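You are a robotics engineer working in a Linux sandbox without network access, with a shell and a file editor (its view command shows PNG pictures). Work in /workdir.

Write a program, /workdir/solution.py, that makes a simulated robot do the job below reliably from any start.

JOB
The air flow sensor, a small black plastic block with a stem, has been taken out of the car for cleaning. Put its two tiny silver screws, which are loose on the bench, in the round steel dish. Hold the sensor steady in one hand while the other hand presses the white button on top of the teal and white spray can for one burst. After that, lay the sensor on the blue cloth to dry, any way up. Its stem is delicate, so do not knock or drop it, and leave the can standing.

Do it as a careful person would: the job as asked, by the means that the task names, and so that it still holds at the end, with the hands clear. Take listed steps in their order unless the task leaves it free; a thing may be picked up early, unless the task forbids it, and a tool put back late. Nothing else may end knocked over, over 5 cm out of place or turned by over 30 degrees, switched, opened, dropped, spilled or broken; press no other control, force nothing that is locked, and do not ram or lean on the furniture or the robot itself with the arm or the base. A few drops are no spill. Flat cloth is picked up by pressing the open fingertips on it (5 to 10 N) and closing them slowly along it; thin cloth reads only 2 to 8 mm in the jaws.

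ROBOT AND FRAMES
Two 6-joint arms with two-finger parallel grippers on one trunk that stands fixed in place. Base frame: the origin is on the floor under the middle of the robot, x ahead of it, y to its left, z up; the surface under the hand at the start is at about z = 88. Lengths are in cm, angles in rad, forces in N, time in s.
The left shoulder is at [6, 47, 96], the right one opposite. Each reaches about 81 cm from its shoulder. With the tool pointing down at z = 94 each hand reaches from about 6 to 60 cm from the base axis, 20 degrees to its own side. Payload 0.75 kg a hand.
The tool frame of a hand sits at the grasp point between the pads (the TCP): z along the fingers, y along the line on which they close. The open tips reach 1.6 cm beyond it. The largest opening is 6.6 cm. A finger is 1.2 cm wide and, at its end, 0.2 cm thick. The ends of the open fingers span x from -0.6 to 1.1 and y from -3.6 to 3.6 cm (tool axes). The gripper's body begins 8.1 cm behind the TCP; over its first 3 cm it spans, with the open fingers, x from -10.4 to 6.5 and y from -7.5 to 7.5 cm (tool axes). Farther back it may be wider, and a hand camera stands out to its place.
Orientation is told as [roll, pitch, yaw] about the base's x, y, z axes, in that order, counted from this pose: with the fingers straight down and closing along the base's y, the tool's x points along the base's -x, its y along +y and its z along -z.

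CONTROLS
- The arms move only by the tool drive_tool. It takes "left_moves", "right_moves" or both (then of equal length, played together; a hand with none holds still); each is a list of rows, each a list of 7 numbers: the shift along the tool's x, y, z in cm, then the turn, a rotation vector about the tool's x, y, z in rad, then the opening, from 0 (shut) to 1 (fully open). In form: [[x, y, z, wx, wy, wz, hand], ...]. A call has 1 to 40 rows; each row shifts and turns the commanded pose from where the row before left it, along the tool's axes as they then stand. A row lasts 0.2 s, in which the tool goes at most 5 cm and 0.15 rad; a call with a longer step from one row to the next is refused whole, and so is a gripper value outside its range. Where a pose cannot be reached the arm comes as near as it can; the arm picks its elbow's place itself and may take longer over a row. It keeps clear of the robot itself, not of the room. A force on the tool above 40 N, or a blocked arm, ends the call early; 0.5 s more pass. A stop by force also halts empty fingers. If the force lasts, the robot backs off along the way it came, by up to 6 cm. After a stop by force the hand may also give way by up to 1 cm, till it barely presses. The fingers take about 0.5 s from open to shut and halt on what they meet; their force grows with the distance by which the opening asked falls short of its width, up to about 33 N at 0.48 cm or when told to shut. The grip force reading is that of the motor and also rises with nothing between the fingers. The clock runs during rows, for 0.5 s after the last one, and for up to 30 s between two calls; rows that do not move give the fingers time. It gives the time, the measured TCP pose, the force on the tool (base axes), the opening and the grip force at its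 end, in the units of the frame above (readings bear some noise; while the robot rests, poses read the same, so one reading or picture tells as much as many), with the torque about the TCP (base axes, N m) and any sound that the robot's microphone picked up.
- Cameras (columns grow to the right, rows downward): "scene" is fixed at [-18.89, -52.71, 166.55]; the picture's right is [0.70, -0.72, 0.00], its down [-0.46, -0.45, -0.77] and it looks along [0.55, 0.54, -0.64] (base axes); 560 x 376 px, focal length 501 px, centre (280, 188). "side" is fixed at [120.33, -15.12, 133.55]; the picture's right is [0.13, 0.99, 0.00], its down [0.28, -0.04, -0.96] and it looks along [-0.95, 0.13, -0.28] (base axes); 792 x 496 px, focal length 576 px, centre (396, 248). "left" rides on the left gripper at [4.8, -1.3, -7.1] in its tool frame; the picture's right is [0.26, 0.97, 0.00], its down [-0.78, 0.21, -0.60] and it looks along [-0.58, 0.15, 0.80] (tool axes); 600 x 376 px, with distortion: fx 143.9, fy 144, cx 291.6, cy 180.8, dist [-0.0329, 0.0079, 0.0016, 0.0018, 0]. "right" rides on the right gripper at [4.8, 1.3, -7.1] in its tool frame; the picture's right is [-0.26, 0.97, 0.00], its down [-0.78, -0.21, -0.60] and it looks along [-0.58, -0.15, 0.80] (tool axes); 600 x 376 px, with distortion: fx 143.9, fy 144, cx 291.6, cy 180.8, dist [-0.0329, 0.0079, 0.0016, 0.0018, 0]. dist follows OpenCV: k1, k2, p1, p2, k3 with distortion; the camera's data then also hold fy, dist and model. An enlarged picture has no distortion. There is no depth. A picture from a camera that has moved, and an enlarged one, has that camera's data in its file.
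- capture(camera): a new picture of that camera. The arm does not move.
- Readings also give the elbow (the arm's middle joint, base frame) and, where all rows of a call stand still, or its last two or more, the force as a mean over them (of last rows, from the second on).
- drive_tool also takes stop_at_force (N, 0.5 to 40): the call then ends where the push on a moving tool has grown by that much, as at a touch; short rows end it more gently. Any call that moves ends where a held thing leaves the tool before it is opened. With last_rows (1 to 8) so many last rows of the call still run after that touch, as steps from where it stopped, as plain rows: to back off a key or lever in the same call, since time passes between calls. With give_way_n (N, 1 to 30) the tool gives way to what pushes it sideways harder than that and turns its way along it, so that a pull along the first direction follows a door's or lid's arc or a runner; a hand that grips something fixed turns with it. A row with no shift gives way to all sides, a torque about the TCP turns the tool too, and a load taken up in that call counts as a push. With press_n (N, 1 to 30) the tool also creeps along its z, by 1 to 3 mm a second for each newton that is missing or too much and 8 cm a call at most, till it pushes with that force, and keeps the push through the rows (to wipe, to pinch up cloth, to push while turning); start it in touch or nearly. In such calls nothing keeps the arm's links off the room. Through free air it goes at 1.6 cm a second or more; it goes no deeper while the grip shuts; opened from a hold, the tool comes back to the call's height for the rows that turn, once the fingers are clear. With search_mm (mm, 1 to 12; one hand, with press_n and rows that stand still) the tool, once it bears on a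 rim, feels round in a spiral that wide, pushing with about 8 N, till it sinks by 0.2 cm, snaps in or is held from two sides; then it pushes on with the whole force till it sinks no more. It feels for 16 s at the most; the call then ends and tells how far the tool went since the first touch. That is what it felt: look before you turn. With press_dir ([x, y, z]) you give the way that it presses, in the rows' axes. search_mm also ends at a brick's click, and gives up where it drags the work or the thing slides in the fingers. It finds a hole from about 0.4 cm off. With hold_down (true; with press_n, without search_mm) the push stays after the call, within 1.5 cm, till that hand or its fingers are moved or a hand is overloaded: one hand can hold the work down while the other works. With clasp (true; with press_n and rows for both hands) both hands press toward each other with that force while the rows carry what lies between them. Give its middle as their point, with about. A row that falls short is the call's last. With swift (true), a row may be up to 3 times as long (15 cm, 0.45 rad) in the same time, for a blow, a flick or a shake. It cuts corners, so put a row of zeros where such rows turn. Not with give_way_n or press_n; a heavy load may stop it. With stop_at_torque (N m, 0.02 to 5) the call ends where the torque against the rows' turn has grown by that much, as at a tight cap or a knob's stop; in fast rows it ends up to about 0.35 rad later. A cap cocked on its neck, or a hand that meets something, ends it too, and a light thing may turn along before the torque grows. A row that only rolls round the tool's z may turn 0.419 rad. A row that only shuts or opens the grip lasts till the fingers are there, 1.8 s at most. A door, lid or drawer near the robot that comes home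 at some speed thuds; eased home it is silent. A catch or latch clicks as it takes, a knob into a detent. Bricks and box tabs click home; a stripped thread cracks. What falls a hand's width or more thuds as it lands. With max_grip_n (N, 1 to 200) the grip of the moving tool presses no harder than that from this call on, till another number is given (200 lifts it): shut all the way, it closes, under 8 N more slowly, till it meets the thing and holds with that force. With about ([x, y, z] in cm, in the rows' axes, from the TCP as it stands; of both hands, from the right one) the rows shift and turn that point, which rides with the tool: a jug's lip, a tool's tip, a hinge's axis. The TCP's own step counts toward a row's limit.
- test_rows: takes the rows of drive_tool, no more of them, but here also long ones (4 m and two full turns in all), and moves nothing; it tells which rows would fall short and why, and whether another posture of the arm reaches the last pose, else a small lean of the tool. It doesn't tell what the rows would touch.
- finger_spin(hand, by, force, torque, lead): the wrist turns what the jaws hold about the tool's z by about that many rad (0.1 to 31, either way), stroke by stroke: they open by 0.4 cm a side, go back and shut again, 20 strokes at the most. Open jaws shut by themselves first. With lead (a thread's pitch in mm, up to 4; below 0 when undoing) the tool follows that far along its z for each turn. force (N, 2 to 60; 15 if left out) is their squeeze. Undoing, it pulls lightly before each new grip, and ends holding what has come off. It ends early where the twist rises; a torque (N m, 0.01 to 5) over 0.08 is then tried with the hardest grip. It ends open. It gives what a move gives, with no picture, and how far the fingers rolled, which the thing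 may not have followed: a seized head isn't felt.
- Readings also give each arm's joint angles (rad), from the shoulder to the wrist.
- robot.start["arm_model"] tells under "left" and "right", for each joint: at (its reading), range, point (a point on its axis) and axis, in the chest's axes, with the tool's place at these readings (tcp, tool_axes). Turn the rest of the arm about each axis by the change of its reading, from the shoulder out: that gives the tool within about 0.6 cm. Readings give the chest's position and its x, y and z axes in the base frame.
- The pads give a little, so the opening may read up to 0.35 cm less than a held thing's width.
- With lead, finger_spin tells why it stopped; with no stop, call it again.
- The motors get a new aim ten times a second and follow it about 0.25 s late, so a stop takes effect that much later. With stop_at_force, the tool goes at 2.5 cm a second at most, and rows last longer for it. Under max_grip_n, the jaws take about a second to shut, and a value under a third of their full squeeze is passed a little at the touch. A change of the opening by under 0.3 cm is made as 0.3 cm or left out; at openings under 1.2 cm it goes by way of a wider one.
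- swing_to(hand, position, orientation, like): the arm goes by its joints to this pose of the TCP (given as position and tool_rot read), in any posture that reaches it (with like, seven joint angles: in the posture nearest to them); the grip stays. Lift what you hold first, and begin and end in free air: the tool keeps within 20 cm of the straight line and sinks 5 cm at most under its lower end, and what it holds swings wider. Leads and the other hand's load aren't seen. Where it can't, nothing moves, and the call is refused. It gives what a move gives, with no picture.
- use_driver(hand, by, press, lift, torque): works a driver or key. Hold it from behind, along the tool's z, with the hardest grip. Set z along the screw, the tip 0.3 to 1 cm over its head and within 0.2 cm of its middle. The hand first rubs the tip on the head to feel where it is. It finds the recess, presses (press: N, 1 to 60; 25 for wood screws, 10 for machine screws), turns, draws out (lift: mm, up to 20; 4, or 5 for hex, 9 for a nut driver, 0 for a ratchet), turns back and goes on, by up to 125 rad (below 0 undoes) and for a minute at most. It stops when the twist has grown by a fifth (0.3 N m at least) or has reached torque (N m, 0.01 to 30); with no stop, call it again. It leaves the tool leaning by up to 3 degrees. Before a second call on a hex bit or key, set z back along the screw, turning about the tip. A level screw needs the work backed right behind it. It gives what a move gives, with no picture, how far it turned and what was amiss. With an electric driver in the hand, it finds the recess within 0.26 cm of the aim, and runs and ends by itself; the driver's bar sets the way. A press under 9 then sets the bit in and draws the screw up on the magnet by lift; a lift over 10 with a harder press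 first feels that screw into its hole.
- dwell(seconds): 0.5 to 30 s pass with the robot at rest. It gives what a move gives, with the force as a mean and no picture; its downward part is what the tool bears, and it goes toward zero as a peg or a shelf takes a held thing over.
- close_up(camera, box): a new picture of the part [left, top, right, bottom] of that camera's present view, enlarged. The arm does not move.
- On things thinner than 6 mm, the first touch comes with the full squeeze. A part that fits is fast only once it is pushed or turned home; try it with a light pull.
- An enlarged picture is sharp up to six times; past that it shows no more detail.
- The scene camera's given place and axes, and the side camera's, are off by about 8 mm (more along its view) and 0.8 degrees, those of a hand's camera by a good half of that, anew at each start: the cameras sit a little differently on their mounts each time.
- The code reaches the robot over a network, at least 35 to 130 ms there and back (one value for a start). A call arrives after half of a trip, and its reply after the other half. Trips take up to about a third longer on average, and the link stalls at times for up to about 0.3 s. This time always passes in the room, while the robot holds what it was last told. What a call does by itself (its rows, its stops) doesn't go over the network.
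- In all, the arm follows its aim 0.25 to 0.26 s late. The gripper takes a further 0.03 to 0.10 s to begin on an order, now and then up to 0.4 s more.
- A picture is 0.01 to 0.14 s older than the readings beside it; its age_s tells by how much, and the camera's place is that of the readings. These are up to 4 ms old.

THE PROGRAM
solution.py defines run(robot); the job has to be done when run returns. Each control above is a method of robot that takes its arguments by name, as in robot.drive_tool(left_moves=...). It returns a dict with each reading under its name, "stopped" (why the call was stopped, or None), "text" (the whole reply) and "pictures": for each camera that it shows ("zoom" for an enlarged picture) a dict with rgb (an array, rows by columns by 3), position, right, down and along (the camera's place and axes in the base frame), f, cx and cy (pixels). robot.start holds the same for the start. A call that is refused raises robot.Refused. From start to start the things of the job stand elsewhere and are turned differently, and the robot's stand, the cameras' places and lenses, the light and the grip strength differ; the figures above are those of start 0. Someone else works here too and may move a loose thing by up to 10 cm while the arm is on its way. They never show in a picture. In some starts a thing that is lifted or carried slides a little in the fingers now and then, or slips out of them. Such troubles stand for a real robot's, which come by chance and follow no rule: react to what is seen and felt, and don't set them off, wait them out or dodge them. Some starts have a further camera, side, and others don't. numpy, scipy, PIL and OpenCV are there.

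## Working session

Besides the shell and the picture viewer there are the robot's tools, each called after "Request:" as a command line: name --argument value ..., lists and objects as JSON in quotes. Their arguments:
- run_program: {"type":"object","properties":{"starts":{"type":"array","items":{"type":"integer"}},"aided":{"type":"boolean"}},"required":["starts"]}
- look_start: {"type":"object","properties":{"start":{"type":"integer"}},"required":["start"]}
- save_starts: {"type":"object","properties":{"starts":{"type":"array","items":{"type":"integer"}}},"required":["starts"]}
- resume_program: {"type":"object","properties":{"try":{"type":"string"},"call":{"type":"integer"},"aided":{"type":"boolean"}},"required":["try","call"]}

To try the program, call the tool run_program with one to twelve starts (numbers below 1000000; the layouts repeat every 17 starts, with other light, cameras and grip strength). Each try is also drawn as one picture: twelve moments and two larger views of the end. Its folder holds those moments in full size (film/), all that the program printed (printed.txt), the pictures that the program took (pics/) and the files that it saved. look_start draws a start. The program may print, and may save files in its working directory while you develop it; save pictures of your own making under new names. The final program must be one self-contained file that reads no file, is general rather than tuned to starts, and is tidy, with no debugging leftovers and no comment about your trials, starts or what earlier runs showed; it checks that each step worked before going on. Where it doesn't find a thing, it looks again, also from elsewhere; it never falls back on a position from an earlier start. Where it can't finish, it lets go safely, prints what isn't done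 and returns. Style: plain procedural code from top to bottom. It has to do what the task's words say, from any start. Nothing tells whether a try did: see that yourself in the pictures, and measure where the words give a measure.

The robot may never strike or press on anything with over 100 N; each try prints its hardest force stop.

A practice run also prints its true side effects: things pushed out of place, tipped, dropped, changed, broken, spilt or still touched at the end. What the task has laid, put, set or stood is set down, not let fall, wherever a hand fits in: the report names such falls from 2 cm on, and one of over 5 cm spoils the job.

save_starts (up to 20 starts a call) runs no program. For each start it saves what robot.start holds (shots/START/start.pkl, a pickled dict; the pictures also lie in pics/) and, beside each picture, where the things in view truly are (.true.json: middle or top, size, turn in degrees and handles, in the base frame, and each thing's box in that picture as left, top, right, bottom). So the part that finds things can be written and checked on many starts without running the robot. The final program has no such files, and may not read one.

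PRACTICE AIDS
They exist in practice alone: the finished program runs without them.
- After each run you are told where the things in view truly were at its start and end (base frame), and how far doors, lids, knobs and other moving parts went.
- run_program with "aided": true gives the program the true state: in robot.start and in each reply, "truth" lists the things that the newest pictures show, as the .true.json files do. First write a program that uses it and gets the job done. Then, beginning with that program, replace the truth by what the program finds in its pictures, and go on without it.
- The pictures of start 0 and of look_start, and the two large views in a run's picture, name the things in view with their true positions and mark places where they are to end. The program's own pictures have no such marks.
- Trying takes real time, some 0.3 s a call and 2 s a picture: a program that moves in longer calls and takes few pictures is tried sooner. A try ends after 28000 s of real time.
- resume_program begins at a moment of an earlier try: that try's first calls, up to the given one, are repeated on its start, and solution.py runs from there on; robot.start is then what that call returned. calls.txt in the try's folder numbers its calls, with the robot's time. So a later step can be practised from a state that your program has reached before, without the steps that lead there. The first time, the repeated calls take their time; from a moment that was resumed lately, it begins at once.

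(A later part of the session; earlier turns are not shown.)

```bash
cd /workdir/dev; cat job.py
```

```text
def look_from_above(robot, hands, point, heights):
    hand = min(hands, key=lambda hand: apart(point, shoulder(hand)) + 25 * bool(arms[hand]["held"]))
    if not arms[other_hand(hand)]["held"]:
        park(robot, other_hand(hand))
    travel(robot, hand, plan_lookout([hand], point, heights)[1])
    return hand


def stations(robot, near):
    """Brings one camera after another to bear, with the points that it is to show: fixed cameras first, then the hands."""
    for hand in HANDS:
        if not arms[hand]["held"]:
            park(robot, hand)
    points = bench_points(4)
    yield from [(camera, points) for camera in cameras if camera not in HANDS]
    for spot in sorted(LOOKOUTS, key=lambda spot: apart(spot, near)):
        try:
            hand = look_from_above(robot, HANDS, spot, (26,))
        except Setback:
            continue
        yield hand, points[np.linalg.norm(points - spot, axis=1) < 22]


def look_closely(robot, camera, thing, radius):
    found = refit(look(robot, camera, middle_of(thing), thing["shape"]["size"] + radius), thing, radius)
    LOG('fit', camera, found)
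    return found


def track(robot, hand, name, radius):
    """Places the thing afresh, and with it the height at which this arm meets the bench."""
    found = look_closely(robot, hand, things[name], radius)
    if found["score"] < found["shape"]["sure"]:
        raise Setback(f"the {name} is not where it was seen")
    things[name] = found
    arms[hand]["level"] = np.clip(floor_of(found), BENCH - 0.5, BENCH + 1.5)


def find(robot, name):
    detect = {"can": cans_in, "dish": dishes_in, "cloth": cloths_in, "sensor": sensors_in}[name]
    near, best = things.get(name, {"place": LOOKOUTS[0]})["place"], {"score": 0}
    for count, (camera, _) in enumerate(stations(robot, near)):
        view = enlarge(robot, camera, cameras[camera]["size"] * [0.5, 0.25], 0.7 if camera in HANDS else 1)
        for thing in sorted(detect(view), key=score_of, reverse=True)[:3]:
            if "shape" in thing and thing["score"] > 0.35:
                thing = look_closely(robot, camera, thing, 1.5)
            best = max(best, thing, key=score_of)
        if best["score"] > best.get("shape", DISH)["sure"] + max(0.14 - 0.04 * count, 0):
            things[name] = best
            LOG('found '+name, camera, best)
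            return
    raise Setback(f"the {name} was not found")


def inspect(robot, hands, name):
    """Places the can or the dish with a hand's camera. If it has gone, it is looked for again."""
    for _ in range(2):
        hand = look_from_above(robot, hands, middle_of(things[name]), (11, 17))
        if works(track, robot, hand, name, 5.0):
            return
        find(robot, name)
    raise Setback(f"the {name} does not show from near by")


def mind_can(robot, hand):
    """Places the can afresh if the hand works next to it."""
    if apart(things["can"]["place"], arms[hand]["place"]) < 16:
        can = {**things["can"], "shape": {**CAN, "middle": 7 * UP, "size": 9.0}}
        found = look_closely(robot, hand, can, 3.0)
        if found["score"] > CAN["sure"]:
            things["can"] = {**found, "shape": CAN}


def close_in(robot, hand, name, pose, width, within):
    """Goes along the tool's axis to the pose, which is worked out from a new picture at every stop."""
    arm = arms[hand]
    for _ in range(8):
        track(robot, hand, name, 1.5)
        place, axes = pose()
        off = (place - arm["place"]) @ axes
        if (np.abs(off) < within).all():
            return
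        if off[2] > 2:
            mind_can(robot, hand)
        goal = joints_for(hand, place, axes)
        if np.linalg.norm(turn_between(arm["axes"], axes)) > 0.35 or joint_room(goal) < -0.1 or clearance(hand, goal, width, name) < 0.2:
            raise Setback(f"the way to the {name} has to be planned anew")
        back = 3.5 if off[2] > 5 or np.hypot(*off[:2]) > 0.8 else 0.0
        reach(robot, hand, place - back * axes[:, 2], axes, 1.2 if back else 0.7, 0.3 if back else 0.15)
    raise Setback(f"the hand did not settle at the {name}")


def touch_down(robot, hand, depth):
    """Lowers the tool until it bears on something, then takes the push off."""
    touched = any(lag > 0.35 for lag in sink(robot, hand, np.arange(0.25, depth, 0.25)))
    drive(robot, hand, [arms[hand]["q"] + arms[hand]["sag"]] * 2)
    if not touched:
        raise Setback(f"the {hand} hand did not touch down")


def take(robot, hand, name, widths, force):
    """Shuts the fingers in one go, which leaves the thing no time to topple, and lifts it a little."""
    arm, thing = arms[hand], things[name]
    set_fingers(robot, hand, 0, max_grip_n=force)
    if not widths[0] < arm["width"] < widths[1]:
        raise Setback(f"the fingers did not get the {name}")
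    arm["held"] = {"shape": thing["shape"], "width": arm["width"], "axes": arm["axes"].T @ thing["axes"],
                   "place": (thing["place"] - arm["place"]) @ arm["axes"], "source": (arm["place"], arm["axes"])}
    del things[name]
    shift(robot, hand, 2 * UP, 0.7)
    shift(robot, hand, way_out(arm["axes"]))
    check_grip(hand)


def let_go(robot, hand, width, way):
    """Opens the fingers slowly and draws the hand away."""
    set_fingers(robot, hand, min(width, FULL_OPENING), 4)
    arms[hand]["held"] = None
    shift(robot, hand, way, 1.0)
    set_fingers(robot, hand, FULL_OPENING)


def check_grip(hand):
    arm = arms[hand]
    if not arm["held"] or arm["width"] < 0.4 * arm["held"]["width"]:
        arm["held"] = None
        raise Setback(f"the {hand} hand has lost its load")


def back_off(robot):
    """Takes both hands up and away from whatever they were at; empty ones open."""
    for hand, arm in arms.items():
        works(check_grip, hand)
        if not arm["held"] and arm["opening"] < 0.2:
            works(set_fingers, robot, hand, min(max(arm["width"] + 1.5, 2.0), FULL_OPENING), 5)
        if clearance(hand, arm["q"], arm["width"]) < 3:
            works(shift, robot, hand, way_out(arm["axes"]))
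        if not arm["held"] and arm["opening"] < 0.99:
            works(set_fingers, robot, hand, FULL_OPENING)


def holder():
    return next((hand for hand in HANDS if arms[hand]["held"]), None)


def screw_guesses(robot, near):
    """Likely screws: the good ones as each camera's pictures come in, then the doubtful ones."""
    doubtful = []
    for camera, points in stations(robot, near):
        found = [screw for view in tiles(robot, camera, points, 14) for screw in screws_in(view)]
        doubtful += [screw for screw in found if screw["score"] > 0.4]
        yield from sorted((screw for screw in found if screw["score"] > 0.62), key=score_of, reverse=True)
    yield from sorted(doubtful, key=score_of, reverse=True)[:25]


def confirm_screw(robot, hands, guess):
    """Has a hand look at the guess from near by."""
    things.pop("other screw", None)
    things["screw"] = guess
    hands = [hand for hand in hands if works(plan_screw_pick, [hand])] or hands
    hand = look_from_above(robot, hands, guess["place"], (11, 17, 26))
    mind_can(robot, hand)
    view, spot = look(robot, hand, guess["place"], 7.5), np.r_[middle_of(guess)[:2], BENCH]
    found = screws_in(view) + screws_near(view, spot + np.vstack([ring(3.0, 0, count=6), 0 * UP]), 2.0)
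    found = [look_closely(robot, hand, screw, 0.7) for screw in distinct(found, 0.45)[:3] if not in_dish(screw["place"])]
    found = distinct(found, 0.6)
    if not found:
        raise Setback("that was no screw")
    things.update(zip(("screw", "other screw"), found))
    return hand


def find_screw(robot, near):
    """Goes from guess to guess until a hand that also reaches the dish has a screw in close view."""
    hands, passed = [hand for hand in HANDS if works(plan_release, hand, [])], []
    if not hands:
        raise Setback("the dish is out of reach")
    for guess in screw_guesses(robot, near):
        if all(apart(guess["place"], place) > 3 for place in passed):
            LOG('guess', '', guess)
            try:
                return confirm_screw(robot, hands, guess)
            except Setback:
                passed.append(things.pop("screw")["place"])
    raise Setback("no screw was found")


def pick_screw(robot, hand):
    _, axes = plan_screw_pick([hand])
    travel(robot, hand, joints_for(hand, screw_grip(things["screw"], axes) - 7 * axes[:, 2], axes))
    set_fingers(robot, hand, SCREW_OPENING)
    close_in(robot, hand, "screw", lambda: (screw_grip(things["screw"], axes), axes), SCREW_OPENING, [0.25, 0.15, 0.3])
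    if abs(things["screw"]["axes"][2, 2]) < 0.7:
        touch_down(robot, hand, 1.6)
    take(robot, hand, "screw", (0.1, 1.0), 200)


def release_screw(robot, hand, taken):
    inspect(robot, [hand], "dish")
    place, axes = plan_release(hand, taken)
    travel(robot, hand, joints_for(hand, place + way_out(axes), axes))
    track(robot, hand, "dish", 2.0)
    place, axes = plan_release(hand, taken)
    reach(robot, hand, place + 0.5 * way_out(axes), axes, 1.2, 0.3)
    track(robot, hand, "dish", 1.0)
    place, axes = plan_release(hand, taken)
    reach(robot, hand, place, axes, 0.7, 0.3)
    check_grip(hand)
    let_go(robot, hand, 1.8, way_out(axes))


def screws_in_dish(robot, hand, wanted):
    """The screws that show in the dish. If they are too few, the hand and then the fixed cameras take another look."""
    cells = np.vstack([ring(4.6, DISH_FLOOR, count=12), ring(1.7, DISH_FLOOR, count=4)])
    best = []
    for count, camera in enumerate([hand, hand] + [camera for camera in cameras if camera not in HANDS]):
        if count == 1:
            look_from_above(robot, [hand], things["dish"]["place"], (17, 26))
        if camera != hand:
            park(robot, hand)
        dish = look_closely(robot, camera, things["dish"], 2.5)
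        if dish["score"] > DISH["sure"]:
            view = look(robot, camera, dish["place"] + DISH_FLOOR * UP, 6.5)
            found = distinct(screws_near(view, dish["place"] + cells @ dish["axes"].T, 1.5), 0.42)[:4]
            best = max(best, distinct([look_closely(robot, camera, screw, 0.6) for screw in found], 0.56), key=len)
        if len(best) >= wanted:
            break
    return best


def stow_screws(robot):
    """Carries screws over until two have been set down and two show in the dish. Tells whether they do."""
    taken, released, searches = [], 0, 0
    for _ in range(12):
        try:
            if not holder():
                searches += 1
                hand = find_screw(robot, things.pop("screw", {"place": LOOKOUTS[0]})["place"])
                searches = 0
                pick_screw(robot, hand)
            hand = holder()
            release_screw(robot, hand, taken)
            released += 1
            taken = screws_in_dish(robot, hand, min(released, 2))
            print('in dish', len(taken))
        except (Setback, robot.Refused) as setback:
            recover(robot, setback)
        if released >= 2 and len(taken) >= 2 or searches >= 2:
            break
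    if holder():
        raise Setback("a screw could not be brought into the dish")
    if len(taken) < 2:
        taken = screws_in_dish(robot, max(HANDS, key=lambda hand: works(plan_release, hand, [])), 2)
    if len(taken) < 2 and released < 2:
        raise Setback(f"only {released} of the screws could be found and taken")
    if len(taken) < 2:
        print("Both screws were set down in the dish, but not both could be seen there.")


def see_held_sensor(robot, hand):
    """Notes how the sensor now sits in the fingers."""
    check_grip(hand)
    arm, held = arms[hand], arms[hand]["held"]
    shape = {**SENSOR, "slack": [0.4, 0.4, 0.4, 0.25, 0.25, 0.25], "shown": 0.4, "middle": -held["place"] @ held["axes"]}
    place, axes = arm["place"] + arm["axes"] @ held["place"], arm["axes"] @ held["axes"]
    view = look(robot, hand, place + axes @ SENSOR["middle"], 5.5)
    turned = [turn_by(angle * arm["axes"][:, 1]) for angle in (0, -0.15, 0.15, -0.3, 0.3, -0.5, 0.5, -0.7, 0.7)]
    found = refine(view, shape, [(arm["place"] + turn @ (place - arm["place"]), turn @ axes) for turn in turned], 0.5, 4)
    LOG('held', hand, dict(found, shape=SENSOR))
    if found["score"] > 0.5:
        held.update(place=(found["place"] - arm["place"]) @ arm["axes"], axes=arm["axes"].T @ found["axes"])


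def pick_sensor(robot):
    things.pop("other screw", None)
    find(robot, "sensor")
    hands = [hand for hand in HANDS if works(plan_sensor_pick, [hand])] or HANDS
    hand = look_from_above(robot, hands, middle_of(things["sensor"]), (13, 22))
    mind_can(robot, hand)
    track(robot, hand, "sensor", 4.5)
    _, grip = plan_sensor_pick([hand])
    opening = min(grip["width"] + 2.6, FULL_OPENING)

    def pose():
        axes = things["sensor"]["axes"] @ grip["axes"].T
        return things["sensor"]["place"] - axes @ grip["place"], axes

    place, axes = pose()
    travel(robot, hand, joints_for(hand, place - 8 * axes[:, 2], axes))
    set_fingers(robot, hand, opening)
    close_in(robot, hand, "sensor", pose, opening, [0.2, 0.2, 0.25])
    take(robot, hand, "sensor", (grip["width"] - 0.7, grip["width"] + 0.7), 25)
    see_held_sensor(robot, hand)


def nozzle_way(robot, hand):
    """The way that the red nozzle faces. If the hand does not see it, it faces away."""
    can = things["can"]
    centre, ways = can["place"] + can["axes"] @ (NOZZLE_HEIGHT * UP), ring(1, 0, count=72)
    view = look(robot, hand, centre, 2.5)
    toward = (view["place"] - centre) * [1, 1, 0] / apart(view["place"], centre)
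    ways = ways[ways @ toward > 0.25]
    r, g, b = colours(view)
    redness = np.max([sample(r / g, pixels(view, centre + 0.74 * ways + z * UP)) for z in (-0.15, 0, 0.15)], 0) - 1.35
    way = np.maximum(redness, 0) @ ways if redness.max() > 0 else -toward
    print('nozzle', way / np.linalg.norm(way), redness.max())
    return way / np.linalg.norm(way)


def press_button(robot, hand):
    """Presses down until the button clicks and comes straight back up. Gives up if the finger slides."""
    arm = arms[hand]
    start, aims = arm["place"], [arm["aim"]]
    for lag in sink(robot, hand, np.r_[0.5:2.0:0.5, 2.0:14.0:1.0]):
        aims.append(arm["aim"])
        print('press', arm["place"] - start, round(lag, 2), arm["clicked"])
        for c in cameras:
            if c not in HANDS and arm["clicked"]: TAG[0]='burst'; look(robot, c, things["can"]["place"] + [-8, 0, 18], 14); TAG[0]=''
        if arm["clicked"] or apart(arm["place"], start) > 0.8 or start[2] - arm["place"][2] > 2.4:
            break
    drive(robot, hand, aims[::-2] + aims[:1])


def spray(robot):
    if not holder():
        pick_sensor(robot)
    holding, hand = holder(), other_hand(holder())
    inspect(robot, [hand], "can")
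    axes = plan_press(hand)
    travel(robot, hand, joints_for(hand, button_pose(axes) + way_out(axes), axes))
    track(robot, hand, "can", 2.0)
    nozzle = nozzle_way(robot, hand)
    reach(robot, hand, button_pose(axes) + 1.5 * UP - 1.5 * axes[:, 2], axes, 1.0, 0.3)
    see_held_sensor(robot, holding)
    presenting = plan_presenting(holding, nozzle)
    travel(robot, holding, joints_for(holding, *presenting))
    reach(robot, holding, *presenting, 1.0, 0.3)
    track(robot, hand, "can", 1.5)
    set_fingers(robot, hand, 0)
    reach(robot, hand, button_pose(axes) + 0.9 * UP, axes, 0.7, 0.15)
    TAG[0]='shut'; look_closely(robot, hand, things["can"], 1.0); TAG[0]=''
    check_grip(holding)
    arms[hand]["clicked"] = False
    works(press_button, robot, hand)
    works(shift, robot, hand, way_out(axes))
    if not arms[hand]["clicked"]:
        raise Setback("the button did not click")


def on_cloth(robot, hand, spot, radius):
    """Whether the hand sees blue all round the spot."""
    view = look(robot, hand, spot, radius + 1)
    around = pixels(view, spot * [1, 1, 0] + ring(radius, BENCH, count=60))
    around = around[(sample(view["free"], around) > 0.9) & (sample(view["rgb"].max(2), around) > 90)]
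    print('blue', len(around), sample(is_blue(view), around).mean())
    return len(around) > 15 and sample(is_blue(view), around).mean() > 0.8


def set_sensor_down(robot, hand, place, axes):
    arm = arms[hand]
    reach(robot, hand, place + 1.5 * UP, axes, 0.7, 0.3)
    check_grip(hand)
    touch_down(robot, hand, 3.8)
    print('touch', arm["place"] - place)
    held = arm["held"]
    things["sensor"] = {"shape": SENSOR, "place": arm["place"] + arm["axes"] @ held["place"], "axes": arm["axes"] @ held["axes"]}
    let_go(robot, hand, held["width"] + 1.4, UP - 8 * arm["axes"][:, 2])


def lay_sensor(robot):
    if not holder():
        pick_sensor(robot)
    hand = holder()
    park(robot, other_hand(hand))
    find(robot, "cloth")
    for height in (8, 3):
        see_held_sensor(robot, hand)
        spot, place, axes = plan_lay(hand, arms[hand]["held"], things["cloth"]["place"])
        travel(robot, hand, joints_for(hand, place + height * UP, axes))
        mind_can(robot, hand)
        if not on_cloth(robot, hand, spot, 4.5):
            raise Setback("the cloth is not under the sensor")
    set_sensor_down(robot, hand, place, axes)
    track(robot, hand, "sensor", 2.0)
    if not on_cloth(robot, hand, things["sensor"]["place"] + things["sensor"]["axes"] @ [0, 0, 3], 4.0):
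        raise Setback("the sensor does not lie on the cloth")


def put_back(robot):
    """Sets whatever a hand still holds down where it came from."""
    hand = holder()
    if not hand:
        return
    held = arms[hand]["held"]
    place, axes = held["source"]
    if held["shape"] is SENSOR:
        _, place, axes = plan_lay(hand, held, place)
    travel(robot, hand, joints_for(hand, place + 6 * UP, axes))
    if held["shape"] is SENSOR:
        set_sensor_down(robot, hand, place, axes)
    else:
        reach(robot, hand, place + 0.3 * UP, axes, 0.7, 0.3)
        let_go(robot, hand, 1.8, way_out(axes))


def survey(robot):
    """Checks both hand cameras against their fingers and finds the things that stay where they are."""
    unsure = [hand for hand in HANDS if not measure_mount(robot, hand)]
    for name in ("can", "dish", "cloth"):
        find(robot, name)
    for hand in unsure:
        for spot in sorted(LOOKOUTS, key=lambda spot: apart(spot, shoulder(hand)))[:4]:
            if works(look_from_above, robot, [hand], spot, (11, 17)) and measure_mount(robot, hand):
                break
    inspect(robot, HANDS, "can")


def withdraw(robot):
    back_off(robot)
    for hand in HANDS:
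        park(robot, hand)


def recover(robot, setback):
    print(f"Setback: {setback}.")
    back_off(robot)


def persist(robot, step, tries):
    """Tries a step until it works. Tells whether it did."""
    for _ in range(tries):
        try:
            step(robot)
            return True
        except (Setback, robot.Refused) as setback:
            recover(robot, setback)
    return False


def run(robot):
    things.clear()
    wake_arms(robot)
    wake_cameras(robot)
    to_do = ["putting the screws in the dish", "spraying the sensor", "laying the sensor on the cloth"]
    if persist(robot, survey, 2) and persist(robot, stow_screws, 1):
        to_do.pop(0)
        if persist(robot, spray, 6):
            to_do.pop(0)
        if (len(to_do) == 1 or holder()) and persist(robot, lay_sensor, 5):
            to_do.pop()
    if not persist(robot, put_back, 3):
        to_do.append("letting go safely")
    if not persist(robot, withdraw, 3):
        to_do.append("taking the hands clear")
    print(f"Not done: {', '.join(to_do)}." if to_do else "The job is done.")
```

```bash
cd /workdir/dev; cat planning.py
```

```text
def slants(hand, point, tilts):
    """Tool axes that lean toward the point, each with its angle off the line from the shoulder and its tilt."""
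    for off in np.arange(-10, 11) * np.pi / 12:
        for tilt in tilts:
            yield pointing(heading_to(hand, point) + off, tilt), abs(off), tilt


def plan_lookout(hands, point, heights):
    """A hand and the joints from which it looks at the point from well clear of everything."""
    options = []
    for hand, height in [(hand, height) for hand in hands for height in heights]:
        for axes, off, tilt in slants(hand, point, (0.1, 0.3, 0.45, 0.6, 0.75, 0.9)):
            if off < 1.1:
                place = point - height / np.cos(tilt) * axes[:, 2]
                rating = roominess(hand, place, axes, 0 * UP, FULL_OPENING, least=3.0) - 2 * abs(tilt - 0.45) - off - 0.4 * height
                options.append((rating - 5 * bool(arms[hand]["held"]), hand, joints_for(hand, place, axes)))
    return best_of(options, "look")


def screw_grip(screw, axes):
    """The place of the TCP that puts the pads on the screw's upper end, or on its head if it lies."""
    upright = screw["axes"][2, 2]
    end = screw["place"] + screw["axes"] @ [0, 0, 0.3 if upright < -0.7 else 1.5]
    return end - axes @ ([0.2, 0, 0.85] if abs(upright) > 0.7 else [0.4, 0, 1.35])


def plan_screw_pick(hands):
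    screw, options = things["screw"], []
    for hand in hands:
        for axes, off, tilt in slants(hand, screw["place"], (0, 0.2, 0.35, 0.5, 0.65, 0.8, 0.95)):
            lengthwise = abs(axes[:, 1] @ screw["axes"][:, 2])
            rating = roominess(hand, screw_grip(screw, axes), axes, -7 * axes[:, 2], SCREW_OPENING, "screw")
            options.append((rating - 2 * abs(tilt - 0.35) - 6 * lengthwise ** 2 - 0.1 * off, hand, axes))
    return best_of(options, "take the screw")


def way_out(axes):
    return 3 * UP - 5 * axes[:, 2]


def plan_release(hand, taken):
    """The tool's pose that sets the held screw on the dish's floor, away from those already there."""
    options, held = [], arms[hand]["held"]
    ends = np.array([[0.8, 0, TIP], [-0.3, 0, TIP]])
    if held:
        ends = np.vstack([ends, np.vstack(SCREW["parts"]) @ held["axes"].T + held["place"]])
    for offset in np.vstack([ring(3.0, 0, count=8), [0, 0, 0]]):
        spot = things["dish"]["place"] * [1, 1, 0] + offset + (arms[hand]["level"] + DISH_FLOOR - 0.1) * UP
        crowding = sum(apart(spot, middle_of(screw)) < 2.8 for screw in taken)
        for axes, off, tilt in slants(hand, spot, np.arange(0.2, 1.0, 0.1)):
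            if off < 0.1:
                lowest = ends @ axes.T
                for fall in (0.3, 0.8, 1.3):
                    place = spot - lowest[lowest[:, 2].argmin()] + fall * UP
                    rating = roominess(hand, place, axes, way_out(axes), 1.8, "bench")
                    options.append((rating - abs(tilt - 0.35) - 3 * crowding - 2.5 * fall, place, axes))
    return best_of(options, "reach into the dish")


def sensor_grips():
    """Tool poses, in the sensor's frame, that pinch its block and leave the stem and the ears free."""
    skin = [np.linspace(part, np.roll(part, step, 0), 8) for part in SENSOR["parts"] for step in (1, len(part) // 2)]
    skin, grips = np.vstack([lines.reshape(-1, 3) for lines in skin]), []
    for centre, across, width, worth in SENSOR_PINCHES:
        y = np.array(across) / np.linalg.norm(across)
        first = np.cross(y, [0.1, 0.2, 1] if abs(y[2]) < 0.9 else [1, 0, 0])
        for angle, shy in [(angle, shy) for angle in np.arange(36) * np.pi / 18 for shy in (0, 0.35, 0.7)]:
            z = turn_by(angle * y) @ first / np.linalg.norm(first)
            axes = np.c_[np.cross(y, z), y, z]
            tip = centre + (0.7 - shy) * z
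            aside, gap, deep = ((skin - tip) @ axes).T
            padded = gap[(np.abs(aside) < 0.4) & (deep < -0.35) & (deep > -2)]
            jutting = np.abs(gap) > width / 2 + 0.32
            margin = np.maximum(np.abs(aside) - 0.5 + 0.08 * deep, deep)[jutting].min(initial=0.7)
            if len(padded) and np.ptp(padded) > width - 0.3 and margin > 0.2:
                grips += [(worth - 4 * shy + 5 * margin, tip - turned @ [PAD, 0, TIP], turned, width)
                          for turned in (axes, axes @ turn_z(np.pi))]
    return grips


def plan_lay(hand, held, goal):
    """A spot near the goal, and the tool's pose that rests the held sensor there on one of its sides."""
    options, points = [], np.vstack(SENSOR["parts"])
    tips = np.vstack(fingers(held["width"] + 1.2)["parts"])
    for down, _ in SENSOR["sides"][1:]:
        side, lift = resting(SENSOR, down)
        tool = side @ held["axes"].T
        free = ((tips - held["place"]) @ tool.T)[:, 2].min() + lift
        if tool[2, 2] > -0.4 or free < 0.15:
            continue
        for yaw in np.arange(18) * np.pi / 9:
            axes, lying = turn_z(yaw) @ tool, points @ (turn_z(yaw) @ side).T
            for near in (0, 2.5):
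                spot = np.r_[goal[:2], arms[hand]["level"]] - turn_z(heading_to(hand, goal)) @ [near, 0, 0]
                origin = spot - (lying.min(0) + lying.max(0)) / 2 * [1, 1, 0] + (lift + 0.2) * UP
                place = origin - axes @ held["place"]
                rating = roominess(hand, place, axes, 8 * UP, held["width"] + 1.2, "sensor", 1.2)
                options.append((rating + min(free, 1) - 0.2 * near, spot, place, axes))
    return best_of(options, "lay the sensor down")


def plan_sensor_pick(hands):
    """The hand and the grip, in the sensor's frame, with which it can be both taken and laid down."""
    sensor, options = things["sensor"], []
    for worth, inner_place, inner_axes, width in sensor_grips():
        place, axes = sensor["place"] + sensor["axes"] @ inner_place, sensor["axes"] @ inner_axes
        opening, tilt = min(width + 2.6, FULL_OPENING), np.arccos(-axes[2, 2])
        free = (np.vstack(fingers(opening)["parts"]) @ axes.T + place)[:, 2].min() - floor_of(sensor)
        if tilt < 1.15 and free > 0.15:
            held = {"shape": SENSOR, "place": -inner_place @ inner_axes, "axes": inner_axes.T, "width": width}
            options += [(roominess(hand, place, axes, -8 * axes[:, 2], opening, "sensor", 1.0)
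                         + worth + 2 * min(free, 1) - 3 * abs(tilt - 0.6), hand, held) for hand in hands]
    for rating, hand, held in sorted(options, key=lambda option: -option[0]):
        if rating > -np.inf and works(plan_lay, hand, held, things["cloth"]["place"]):
            return hand, held
    raise Setback("no room to take the sensor")


def floor_of(thing):
    return (np.vstack(thing["shape"]["parts"]) @ thing["axes"].T + thing["place"])[:, 2].min()


def works(step, *arguments):
    try:
        step(*arguments)
    except Setback:
        return False
    return True


def button_pose(axes):
    """The place of the TCP that puts the lowest corner of the shut fingers on the middle of the button."""
    can = things["can"]
    return can["place"] + can["axes"] @ [0, 0, BUTTON_TOP] - axes @ [0.75, 0, TIP]


def plan_press(hand):
    options = []
    for axes, off, tilt in slants(hand, things["can"]["place"], np.arange(0.5, 1.35, 0.07)):
        if off < 0.1:
            place = button_pose(axes)
            rating = roominess(hand, place, axes, way_out(axes), FULL_OPENING, "can")
            options.append((rating + 3 * min(joints_for(hand, place, axes)[2], 1.3) - 2 * tilt - off, axes))
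    return best_of(options, "press the button")[0]


def plan_presenting(hand, nozzle):
    """The tool's pose that holds the sensor's stem in the way of the spray, with the hand out of it."""
    held, options = arms[hand]["held"], []
    stem = held["place"] + held["axes"] @ [0, 0, 1.8]
    for distance, roll in [(distance, roll) for distance in (12, 14, 16) for roll in np.arange(-2, 3) * 1.2]:
        spot = things["can"]["place"] + NOZZLE_HEIGHT * UP + distance * nozzle
        for axes, off, tilt in slants(hand, spot, (0.4, 0.7, 1.0, 1.3)):
            axes = axes @ turn_z(roll)
            place = spot - axes @ stem
            lengthwise, shielding = abs((axes @ held["axes"])[:, 2] @ nozzle), max(0, axes[:, 2] @ nozzle)
            rating = roominess(hand, place, axes, 0 * UP, held["width"], least=1.5) - 0.6 * distance
            options.append((rating - 2 * lengthwise - 3 * shielding - abs(tilt - 0.7), place, axes))
    return best_of(options, "hold the sensor before the can")
```

```bash
cd /workdir/dev; cat shapes.py vision.py looking.py
```

```text
def ring(radius, z, x=0.0, y=0.0, count=32):
    a = np.linspace(0, 2 * np.pi, count, endpoint=False)
    return np.c_[x + radius * np.cos(a), y + radius * np.sin(a), np.full(count, z)]


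def lathe(*profile):
    return np.vstack([ring(radius, z) for radius, z in profile])


def prism(corners, low, high):
    return np.array([[x, y, z] for z in (low, high) for x, y in corners])


def fingers(width, margin=0.0):
    one = np.vstack([FINGER_TIP, FINGER_ROOT])
    one = one + margin * np.sign(one - [PAD, 0.18, 0]) + [0, width / 2, 0]
    return {"dark": True, "stacked": False, "contrast": 0.04, "scale": 14, "shown": 0.2, "middle": np.array([0, 0, 1.0]),
            "parts": [one, one * [1, -1, 1]]}


SENSOR = {"sure": 0.47, "size": 5.0, "bulk": [(0, 4.0, 6.1)],
          "balls": np.array([[0, 0.3, 5.3, 2.8], [0, 0, 2.6, 1.1], [0, 0, 0.8, 1.2]]),
          "dark": True, "stacked": False, "contrast": 0.04, "scale": 9, "shown": 0.6, "middle": np.array([0, 0.3, 4.4]),
          "slack": [2, 2, 0.5, 0.06, 0.06, 0.3],
          "sides": [(down, 24) for down in ((0, 0, -1), (0, 0, 1), (0.94, 0.24, -0.24), (-0.84, -0.52, -0.16),
                                            (-0.29, -0.94, -0.15), (0, 0.94, -0.35), (-0.46, 0.81, -0.37))],
          "parts": [
    prism([(-1.53, 1.36), (-1.39, 1.54), (1.46, 1.48), (1.68, 1.25), (2.02, -0.44), (1.57, -1.01), (0.91, -1.31),
           (-0.91, -1.3), (-1.18, -1.11)], 4.7, 6.1),
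    prism([(-0.98, 1), (1.48, 1), (1.48, 2.67), (-0.98, 2.67)], 5.05, 5.78),
    prism([*ring(0.55, 0, -2.01, 1.3, 14)[:, :2], (-1.38, 1.67), (-1.27, -0.36)], 4.68, 5.23),
    prism([*ring(0.55, 0, 1.9, -1.6, 14)[:, :2], (0.28, -1.47), (1.88, -0.6)], 4.68, 5.23),
    lathe((0.83, 0.0), (0.83, 4.8))]}
SCREW = {"sure": 0.55, "size": 1.5, "bulk": [(0, 0.5, 1.7)], "balls": np.array([[0, 0, 0.85, 0.9]]),
         "dark": False, "stacked": False, "contrast": 0.015, "scale": 20, "shown": 0.7, "middle": np.array([0, 0, 1.3]),
         "slack": [2, 2, 0.4, 0.05, 0.05, 0.3], "sides": [((0, 0, -1), 1), ((0, 0, 1), 1), ((1, 0, -0.125), 20)], "parts": [
    lathe((0.35, 1.4), (0.35, 1.6), (0.27, 1.7)), lathe((0.175, 0.0), (0.175, 1.45))]}
CAN = {"sure": 0.5, "size": 7.0, "bulk": [(0, 3.4, 17), (0, 1.7, 20)],
       "dark": False, "stacked": True, "contrast": 0.02, "scale": 8, "shown": 0.45, "middle": np.array([0, 0, 16.0]),
       "slack": [2, 2, 0.6, 0.04, 0.04, 0.01], "sides": [((0, 0, -1), 1)], "parts": [
    ring(0.74, 20), lathe((0.74, 20), (0.74, 18.7)), ring(1.29, 18.3), ring(1.67, 18.3), lathe((1.67, 18.3), (1.67, 17.9)),
    lathe((1.64, 17.9), (2.67, 17.0), (3.02, 15.9)), ring(3.39, 15.9), lathe((3.39, 15.9), (3.39, 15.55)),
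    lathe((3.3, 15.55), (3.3, 7.7)), lathe((3.3, 7.7), (3.3, 0))]}
DISH = {"sure": 0.55, "size": 8.0, "bulk": [(DISH_RADIUS - 1.2, DISH_RADIUS + 0.1, DISH_RIM)],
        "dark": False, "stacked": True, "contrast": 0.02, "scale": 4, "shown": 0.5, "middle": np.array([0, 0, DISH_RIM]),
        "slack": [3, 3, 0.6, 0.04, 0.04, 0.01], "sides": [((0, 0, -1), 1)], "inner": 2, "parts": [
    ring(DISH_RADIUS, 4.1, count=48), lathe((7.2, 4.1), (6.45, 1.0)), ring(6.33, DISH_FLOOR, count=48)]}
SCREW_OPENING, BUTTON_TOP, NOZZLE_HEIGHT = 3.0, 20.0, 19.3
SENSOR_PINCHES = [([-0.35, 0.68, 5.55], [0, 1, 0], 4.0, 3.0), ([0.2, 0.68, 5.7], [0, 1, 0], 4.0, 2.0),
                  ([0.22, 0.3, 5.8], [1, 0.17, 0], 3.25, 1.0), ([0.35, -0.4, 5.7], [1, 0.17, 0], 3.25, 1.1),
                  ([0.25, 2.4, 5.42], [0, 0, 1], 0.73, -2.0)]
LOOKOUTS = np.array([[x, y, BENCH] for x, y in ((33, 5), (52, 5), (33, -15), (50, -32), (30, -38), (35, 28), (58, 28), (58, -14))])


def as_view(picture):
    axes = Rotation.from_matrix(np.array([picture["right"], picture["down"], picture["along"]]).T).as_matrix()
    rgb = np.ascontiguousarray(picture["rgb"])
    return {"rgb": rgb, "place": np.array(picture["position"], float), "axes": axes, "f": picture["f"],
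            "centre": np.array([picture["cx"], picture["cy"]]) - 0.5, "size": np.array(rgb.shape[1::-1]),
            "free": np.ones(rgb.shape[:2], np.uint8)}


def pixels(view, points):
    d = (points - view["place"]) @ view["axes"]
    return view["centre"] + view["f"] * d[..., :2] / np.maximum(d[..., 2:], 0.3)


def on_level(view, pixel, z):
    pixel = np.asarray(pixel, float)
    ray = np.concatenate([(pixel - view["centre"]) / view["f"], np.ones(pixel.shape[:-1] + (1,))], -1) @ view["axes"].T
    return view["place"] + ray * (z - view["place"][2]) / np.minimum(ray[..., 2:], -1e-3)


def pixels_per_cm(view, point):
    return view["f"] / max((point - view["place"]) @ view["axes"][:, 2], 0.3)


def sample(image, uv):
    return ndimage.map_coordinates(image, [uv[..., 1], uv[..., 0]], order=1, output=float)


def cover(view, points):
    hull = cv2.convexHull(np.clip(pixels(view, points), -9000, 9000).astype(np.int32))
    cv2.fillConvexPoly(view["free"], hull, 0)


def shrunk(view, factor):
    size = np.maximum(8, view["size"] * min(factor, 1.0)).astype(int)
    scale = size / view["size"]
    return {**view, "size": size, "f": view["f"] * scale.mean(), "centre": (view["centre"] + 0.5) * scale - 0.5,
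            "rgb": cv2.resize(view["rgb"], tuple(size), interpolation=cv2.INTER_AREA),
            "free": cv2.resize(view["free"], tuple(size), interpolation=cv2.INTER_NEAREST)}


def log_grey(view, blur):
    return cv2.GaussianBlur(np.log(view["rgb"].astype(np.float32).mean(2) + 25), (0, 0), blur)


def slopes(view, blur):
    grey = log_grey(view, blur)
    return [cv2.Sobel(grey, cv2.CV_32F, 1 - k, k) * view["free"] / 8 for k in (0, 1)]


def outline(view, shape, place, axes, spacing):
    """Points on the shape's visible contours, with their outward normals in the picture and their parts' numbers."""
    hulls = []
    for part in shape["parts"]:
        points = part @ axes.T + place
        uv = pixels(view, points)
        order = cv2.convexHull(uv.astype(np.float32), returnPoints=False)[:, 0]
        edge = np.roll(uv[order], -1, 0) - uv[order]
        length = np.linalg.norm(edge, axis=1) + 1e-9
        hulls.append((points[order], uv[order], np.c_[edge[:, 1], -edge[:, 0]] / length[:, None], length))
    found, normals = [], []
    for i, (points, uv, normal, length) in enumerate(hulls):
        way = np.r_[0, np.cumsum(length)]
        at = np.arange(min(spacing, way[-1]) / 2, way[-1], max(spacing, way[-1] / 300))
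        k = np.searchsorted(way, at) - 1
        share, depth = (at - way[k]) / length[k], np.maximum((points - view["place"]) @ view["axes"][:, 2], 0.3)
        share = share * depth[k] / (share * depth[k] + (1 - share) * np.roll(depth, -1)[k])
        p = points[k] + share[:, None] * (np.roll(points, -1, 0)[k] - points[k])
        keep = np.ones(len(p), bool)
        for j, (_, uv2, normal2, _) in enumerate(hulls):
            outside = (pixels(view, p) @ normal2.T - (uv2 * normal2).sum(1)).max(1)
            if i == shape.get("inner"):
                keep &= j > 0 or outside < -2
            elif j < i or (j > i and not shape["stacked"]):
                keep &= outside > (0.3 if j < i else -0.3)
        found.append(p[keep])
        normals.append(normal[k][keep])
    return np.vstack(found), np.vstack(normals), np.repeat(np.arange(len(found)), [len(p) for p in found])


def edge_strength(shape, gx, gy, nx, ny):
    size = np.hypot(gx, gy) + 1e-6
    across = (gx * nx + gy * ny) / size
    across = np.maximum(across, 0) if shape["dark"] else np.abs(across)
    return across ** 4 * size / (size + shape["contrast"])


def match(view, shape, poses, radius):
    """Slides each pose's outline over the picture by up to radius cm; gives the best placed ones first."""
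    place, axes = poses[0]
    view = shrunk(view, shape["scale"] / pixels_per_cm(view, place + axes @ shape["middle"]))
    r = int(radius * pixels_per_cm(view, place + axes @ shape["middle"])) + 2
    gx, gy = slopes(view, 0.8)
    maps = [cv2.dilate(edge_strength(shape, gx, gy, np.cos(a), np.sin(a)), np.ones((3, 3))) for a in np.arange(16) * np.pi / 8]
    maps = np.pad(np.where(view["free"], maps, 0.25), ((0, 0), (2 * r, 2 * r), (2 * r, 2 * r)), constant_values=0.25)
    results = []
    for place, axes in poses:
        points, normals, _ = outline(view, shape, place, axes, 2.0)
        uv = np.clip(np.round(pixels(view, points)), -r, view["size"] + r - 1).astype(int) + r
        ways = np.round(np.arctan2(normals[:, 1], normals[:, 0]) * 8 / np.pi).astype(int) % 16
        total = sum(maps[k, v:v + 2 * r + 1, u:u + 2 * r + 1] for k, (u, v) in zip(ways, uv)) / len(ways)
        _, score, _, shift = cv2.minMaxLoc(cv2.blur(total, (3, 3)))
        middle = place + axes @ shape["middle"]
        results.append((score, place + on_level(view, pixels(view, middle) + shift - r, middle[2]) - middle, axes))
    return sorted(results, key=lambda result: -result[0])


def fit(view, shape, place, axes, slack, span):
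    """Draws the outline onto edges up to span cm away. slack is how far each of the six coordinates may be off."""
    middle, change = place + axes @ shape["middle"], np.zeros(6)
    view = shrunk(view, 4 * shape["scale"] / pixels_per_cm(view, middle))
    gx, gy = slopes(view, 1.1)
    score = 0.0
    for within in np.geomspace(max(span * pixels_per_cm(view, middle), 3), 2, 8):
        pivot, turned = middle + change[:3], turn_by(change[3:]) @ axes
        points, normals, parts = outline(view, shape, pivot - turned @ shape["middle"], turned, 3.0)
        uv = pixels(view, points)
        seen = sample(view["free"], uv) > 0.9
        if seen.sum() < 6:
            break
        points, normals, parts, uv = points[seen], normals[seen], parts[seen], uv[seen]
        steps = np.linspace(-within, within, int(4 * within) | 1)
        probes = uv[:, None] + steps[:, None] * normals[:, None]
        px, py = sample(gx, probes), sample(gy, probes)
        strength = edge_strength(shape, px, py, normals[:, :1], normals[:, 1:])
        peak = (strength * np.sqrt(np.hypot(px, py)) / (1 + 0.3 * (steps / within) ** 2)).argmax(1)
        offset, strength = steps[peak], strength[np.arange(len(peak)), peak]
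        d = (points - view["place"]) @ view["axes"]
        slope = view["f"] / d[:, 2:] * np.c_[normals, -(normals * d[:, :2]).sum(1) / d[:, 2]] @ view["axes"].T
        rows = np.c_[slope, np.cross(points - pivot, slope)]
        step, prior = np.zeros(6), np.diag(1 / np.square(slack))
        for spread in (within, within / 2, within / 3):
            weight = strength / (1 + ((offset - rows @ step) / spread) ** 2) ** 2 / 12
            step = np.linalg.solve(rows.T @ (rows * weight[:, None]) + prior, rows.T @ (weight * offset) - prior @ change)
        change = change + step
        support = strength * (np.abs(offset) < 1.9)
        weakest = min([support[parts == k].mean() for k in set(parts) if (parts == k).mean() > 0.15] + [support.mean()])
        score = (weakest if shape is SCREW else support.mean()) * min(1, seen.mean() / shape["shown"])
    turned = turn_by(change[3:]) @ axes
    return score, middle + change[:3] - turned @ shape["middle"], turned


def wake_cameras(robot):
    cameras.clear()
    for name, picture in robot.start["pictures"].items():
        view = cameras[name] = as_view(picture)
        if name in HANDS:
            arm = arms[name]
            view["place"], view["axes"] = (view["place"] - arm["place"]) @ arm["axes"], arm["axes"].T @ view["axes"]


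def hide_fingers(view, hand):
    arm = arms[hand]
    knuckle = prism([(x, arm["width"] / 2 + y) for x in (-1, 2.7) for y in (0.9, 4.6)], -6.0, -3.3)
    palm = prism([(x, y) for x in (-9, 0) for y in (-9, 9)], -6.5, -3.3)
    for part in fingers(arm["width"], 0.1)["parts"] + [knuckle, knuckle * [1, -1, 1], palm]:
        cover(view, part @ arm["axes"].T + arm["place"])


def whole_view(camera):
    view = dict(cameras[camera])
    if camera in HANDS:
        arm = arms[camera]
        view.update(place=arm["place"] + arm["axes"] @ (view["place"] + arm["mount"]), axes=arm["axes"] @ view["axes"],
                    free=view["free"].copy())
        hide_fingers(view, camera)
    return view


def enlarge(robot, camera, middle, share):
    size = cameras[camera]["size"]
    half = size / 2 * np.clip(share, 1 / 6, 1)
    middle = np.clip(middle, half, size - half)
    box = [int(v) for v in (*(middle - half), *(middle + half))]
    view = as_view(robot.close_up(camera=camera, box=box)["pictures"]["zoom"])
    if camera in HANDS:
        view["place"] = view["place"] + arms[camera]["axes"] @ arms[camera]["mount"]
        hide_fingers(view, camera)
    return view


def look(robot, camera, point, radius):
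    """An enlarged picture of everything within radius cm of the point."""
    whole = whole_view(camera)
    uv = np.clip(pixels(whole, point + radius * np.vstack([np.eye(3), -np.eye(3)]) @ whole["axes"].T), 0, whole["size"])
    return enlarge(robot, camera, (uv.min(0) + uv.max(0)) / 2, (np.ptp(uv, axis=0) / whole["size"]).max())


def tiles(robot, camera, points, scale):
    """Enlarged pictures, at about scale px a cm, that between them show all of the points that the camera sees."""
    whole = whole_view(camera)
    points = points[sample(whole["free"], pixels(whole, points)) > 0.9]
    uv, shares = pixels(whole, points), np.clip([pixels_per_cm(whole, p) / scale for p in points], 0, 1)
    left = shares > 1 / 8
    shares = np.maximum(shares, 1 / 6)
    while left.sum() > 2:
        shows = (np.abs(uv[:, None] - uv) < 0.45 * shares[:, None, None] * whole["size"]).all(2) & (shares[:, None] < 1.5 * shares)
        best = (shows & left).sum(1).argmax()
        left &= ~shows[best]
        yield enlarge(robot, camera, uv[best], shares[best])


def measure_mount(robot, hand):
    """Finds where the hand's camera sits against the fingertips that it sees. Tells whether they showed clearly."""
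    arm, shape = arms[hand], fingers(arms[hand]["width"])
    view = look(robot, hand, arm["place"] + arm["axes"] @ [0, 0, 1.0], 5.0)
    view["free"][:] = 1
    poses = [(arm["place"] + depth * view["axes"][:, 2], arm["axes"]) for depth in np.arange(-2.4, 2.5, 0.3)]
    slack = [2, 2, 2, 0.008, 0.008, 0.008]
    score, place, axes = max((fit(view, shape, *pose[1:], slack, 0.4) for pose in match(view, shape, poses, 2.2)[:8]),
                             key=lambda result: result[0])
    if score > 0.55:
        arm["mount"] = arm["mount"] + (arm["place"] - place + (arm["axes"] - axes) @ shape["middle"]) @ arm["axes"]
    print('mount', hand, round(score, 2), arm["mount"])
    return score > 0.68


def bench_points(spacing):
    points = np.array([[x, y, BENCH] for x in np.arange(20, 73, spacing) for y in np.arange(-56, 57, spacing)])
    return points[in_reach(points)]


def in_reach(points):
    distance = np.min([np.linalg.norm((points - shoulder(hand))[..., :2], axis=-1) for hand in HANDS], 0)
    return (distance < 78) & (points[..., 0] > 17) & (points[..., 0] < 74) & (np.abs(points[..., 1]) < 58)
```

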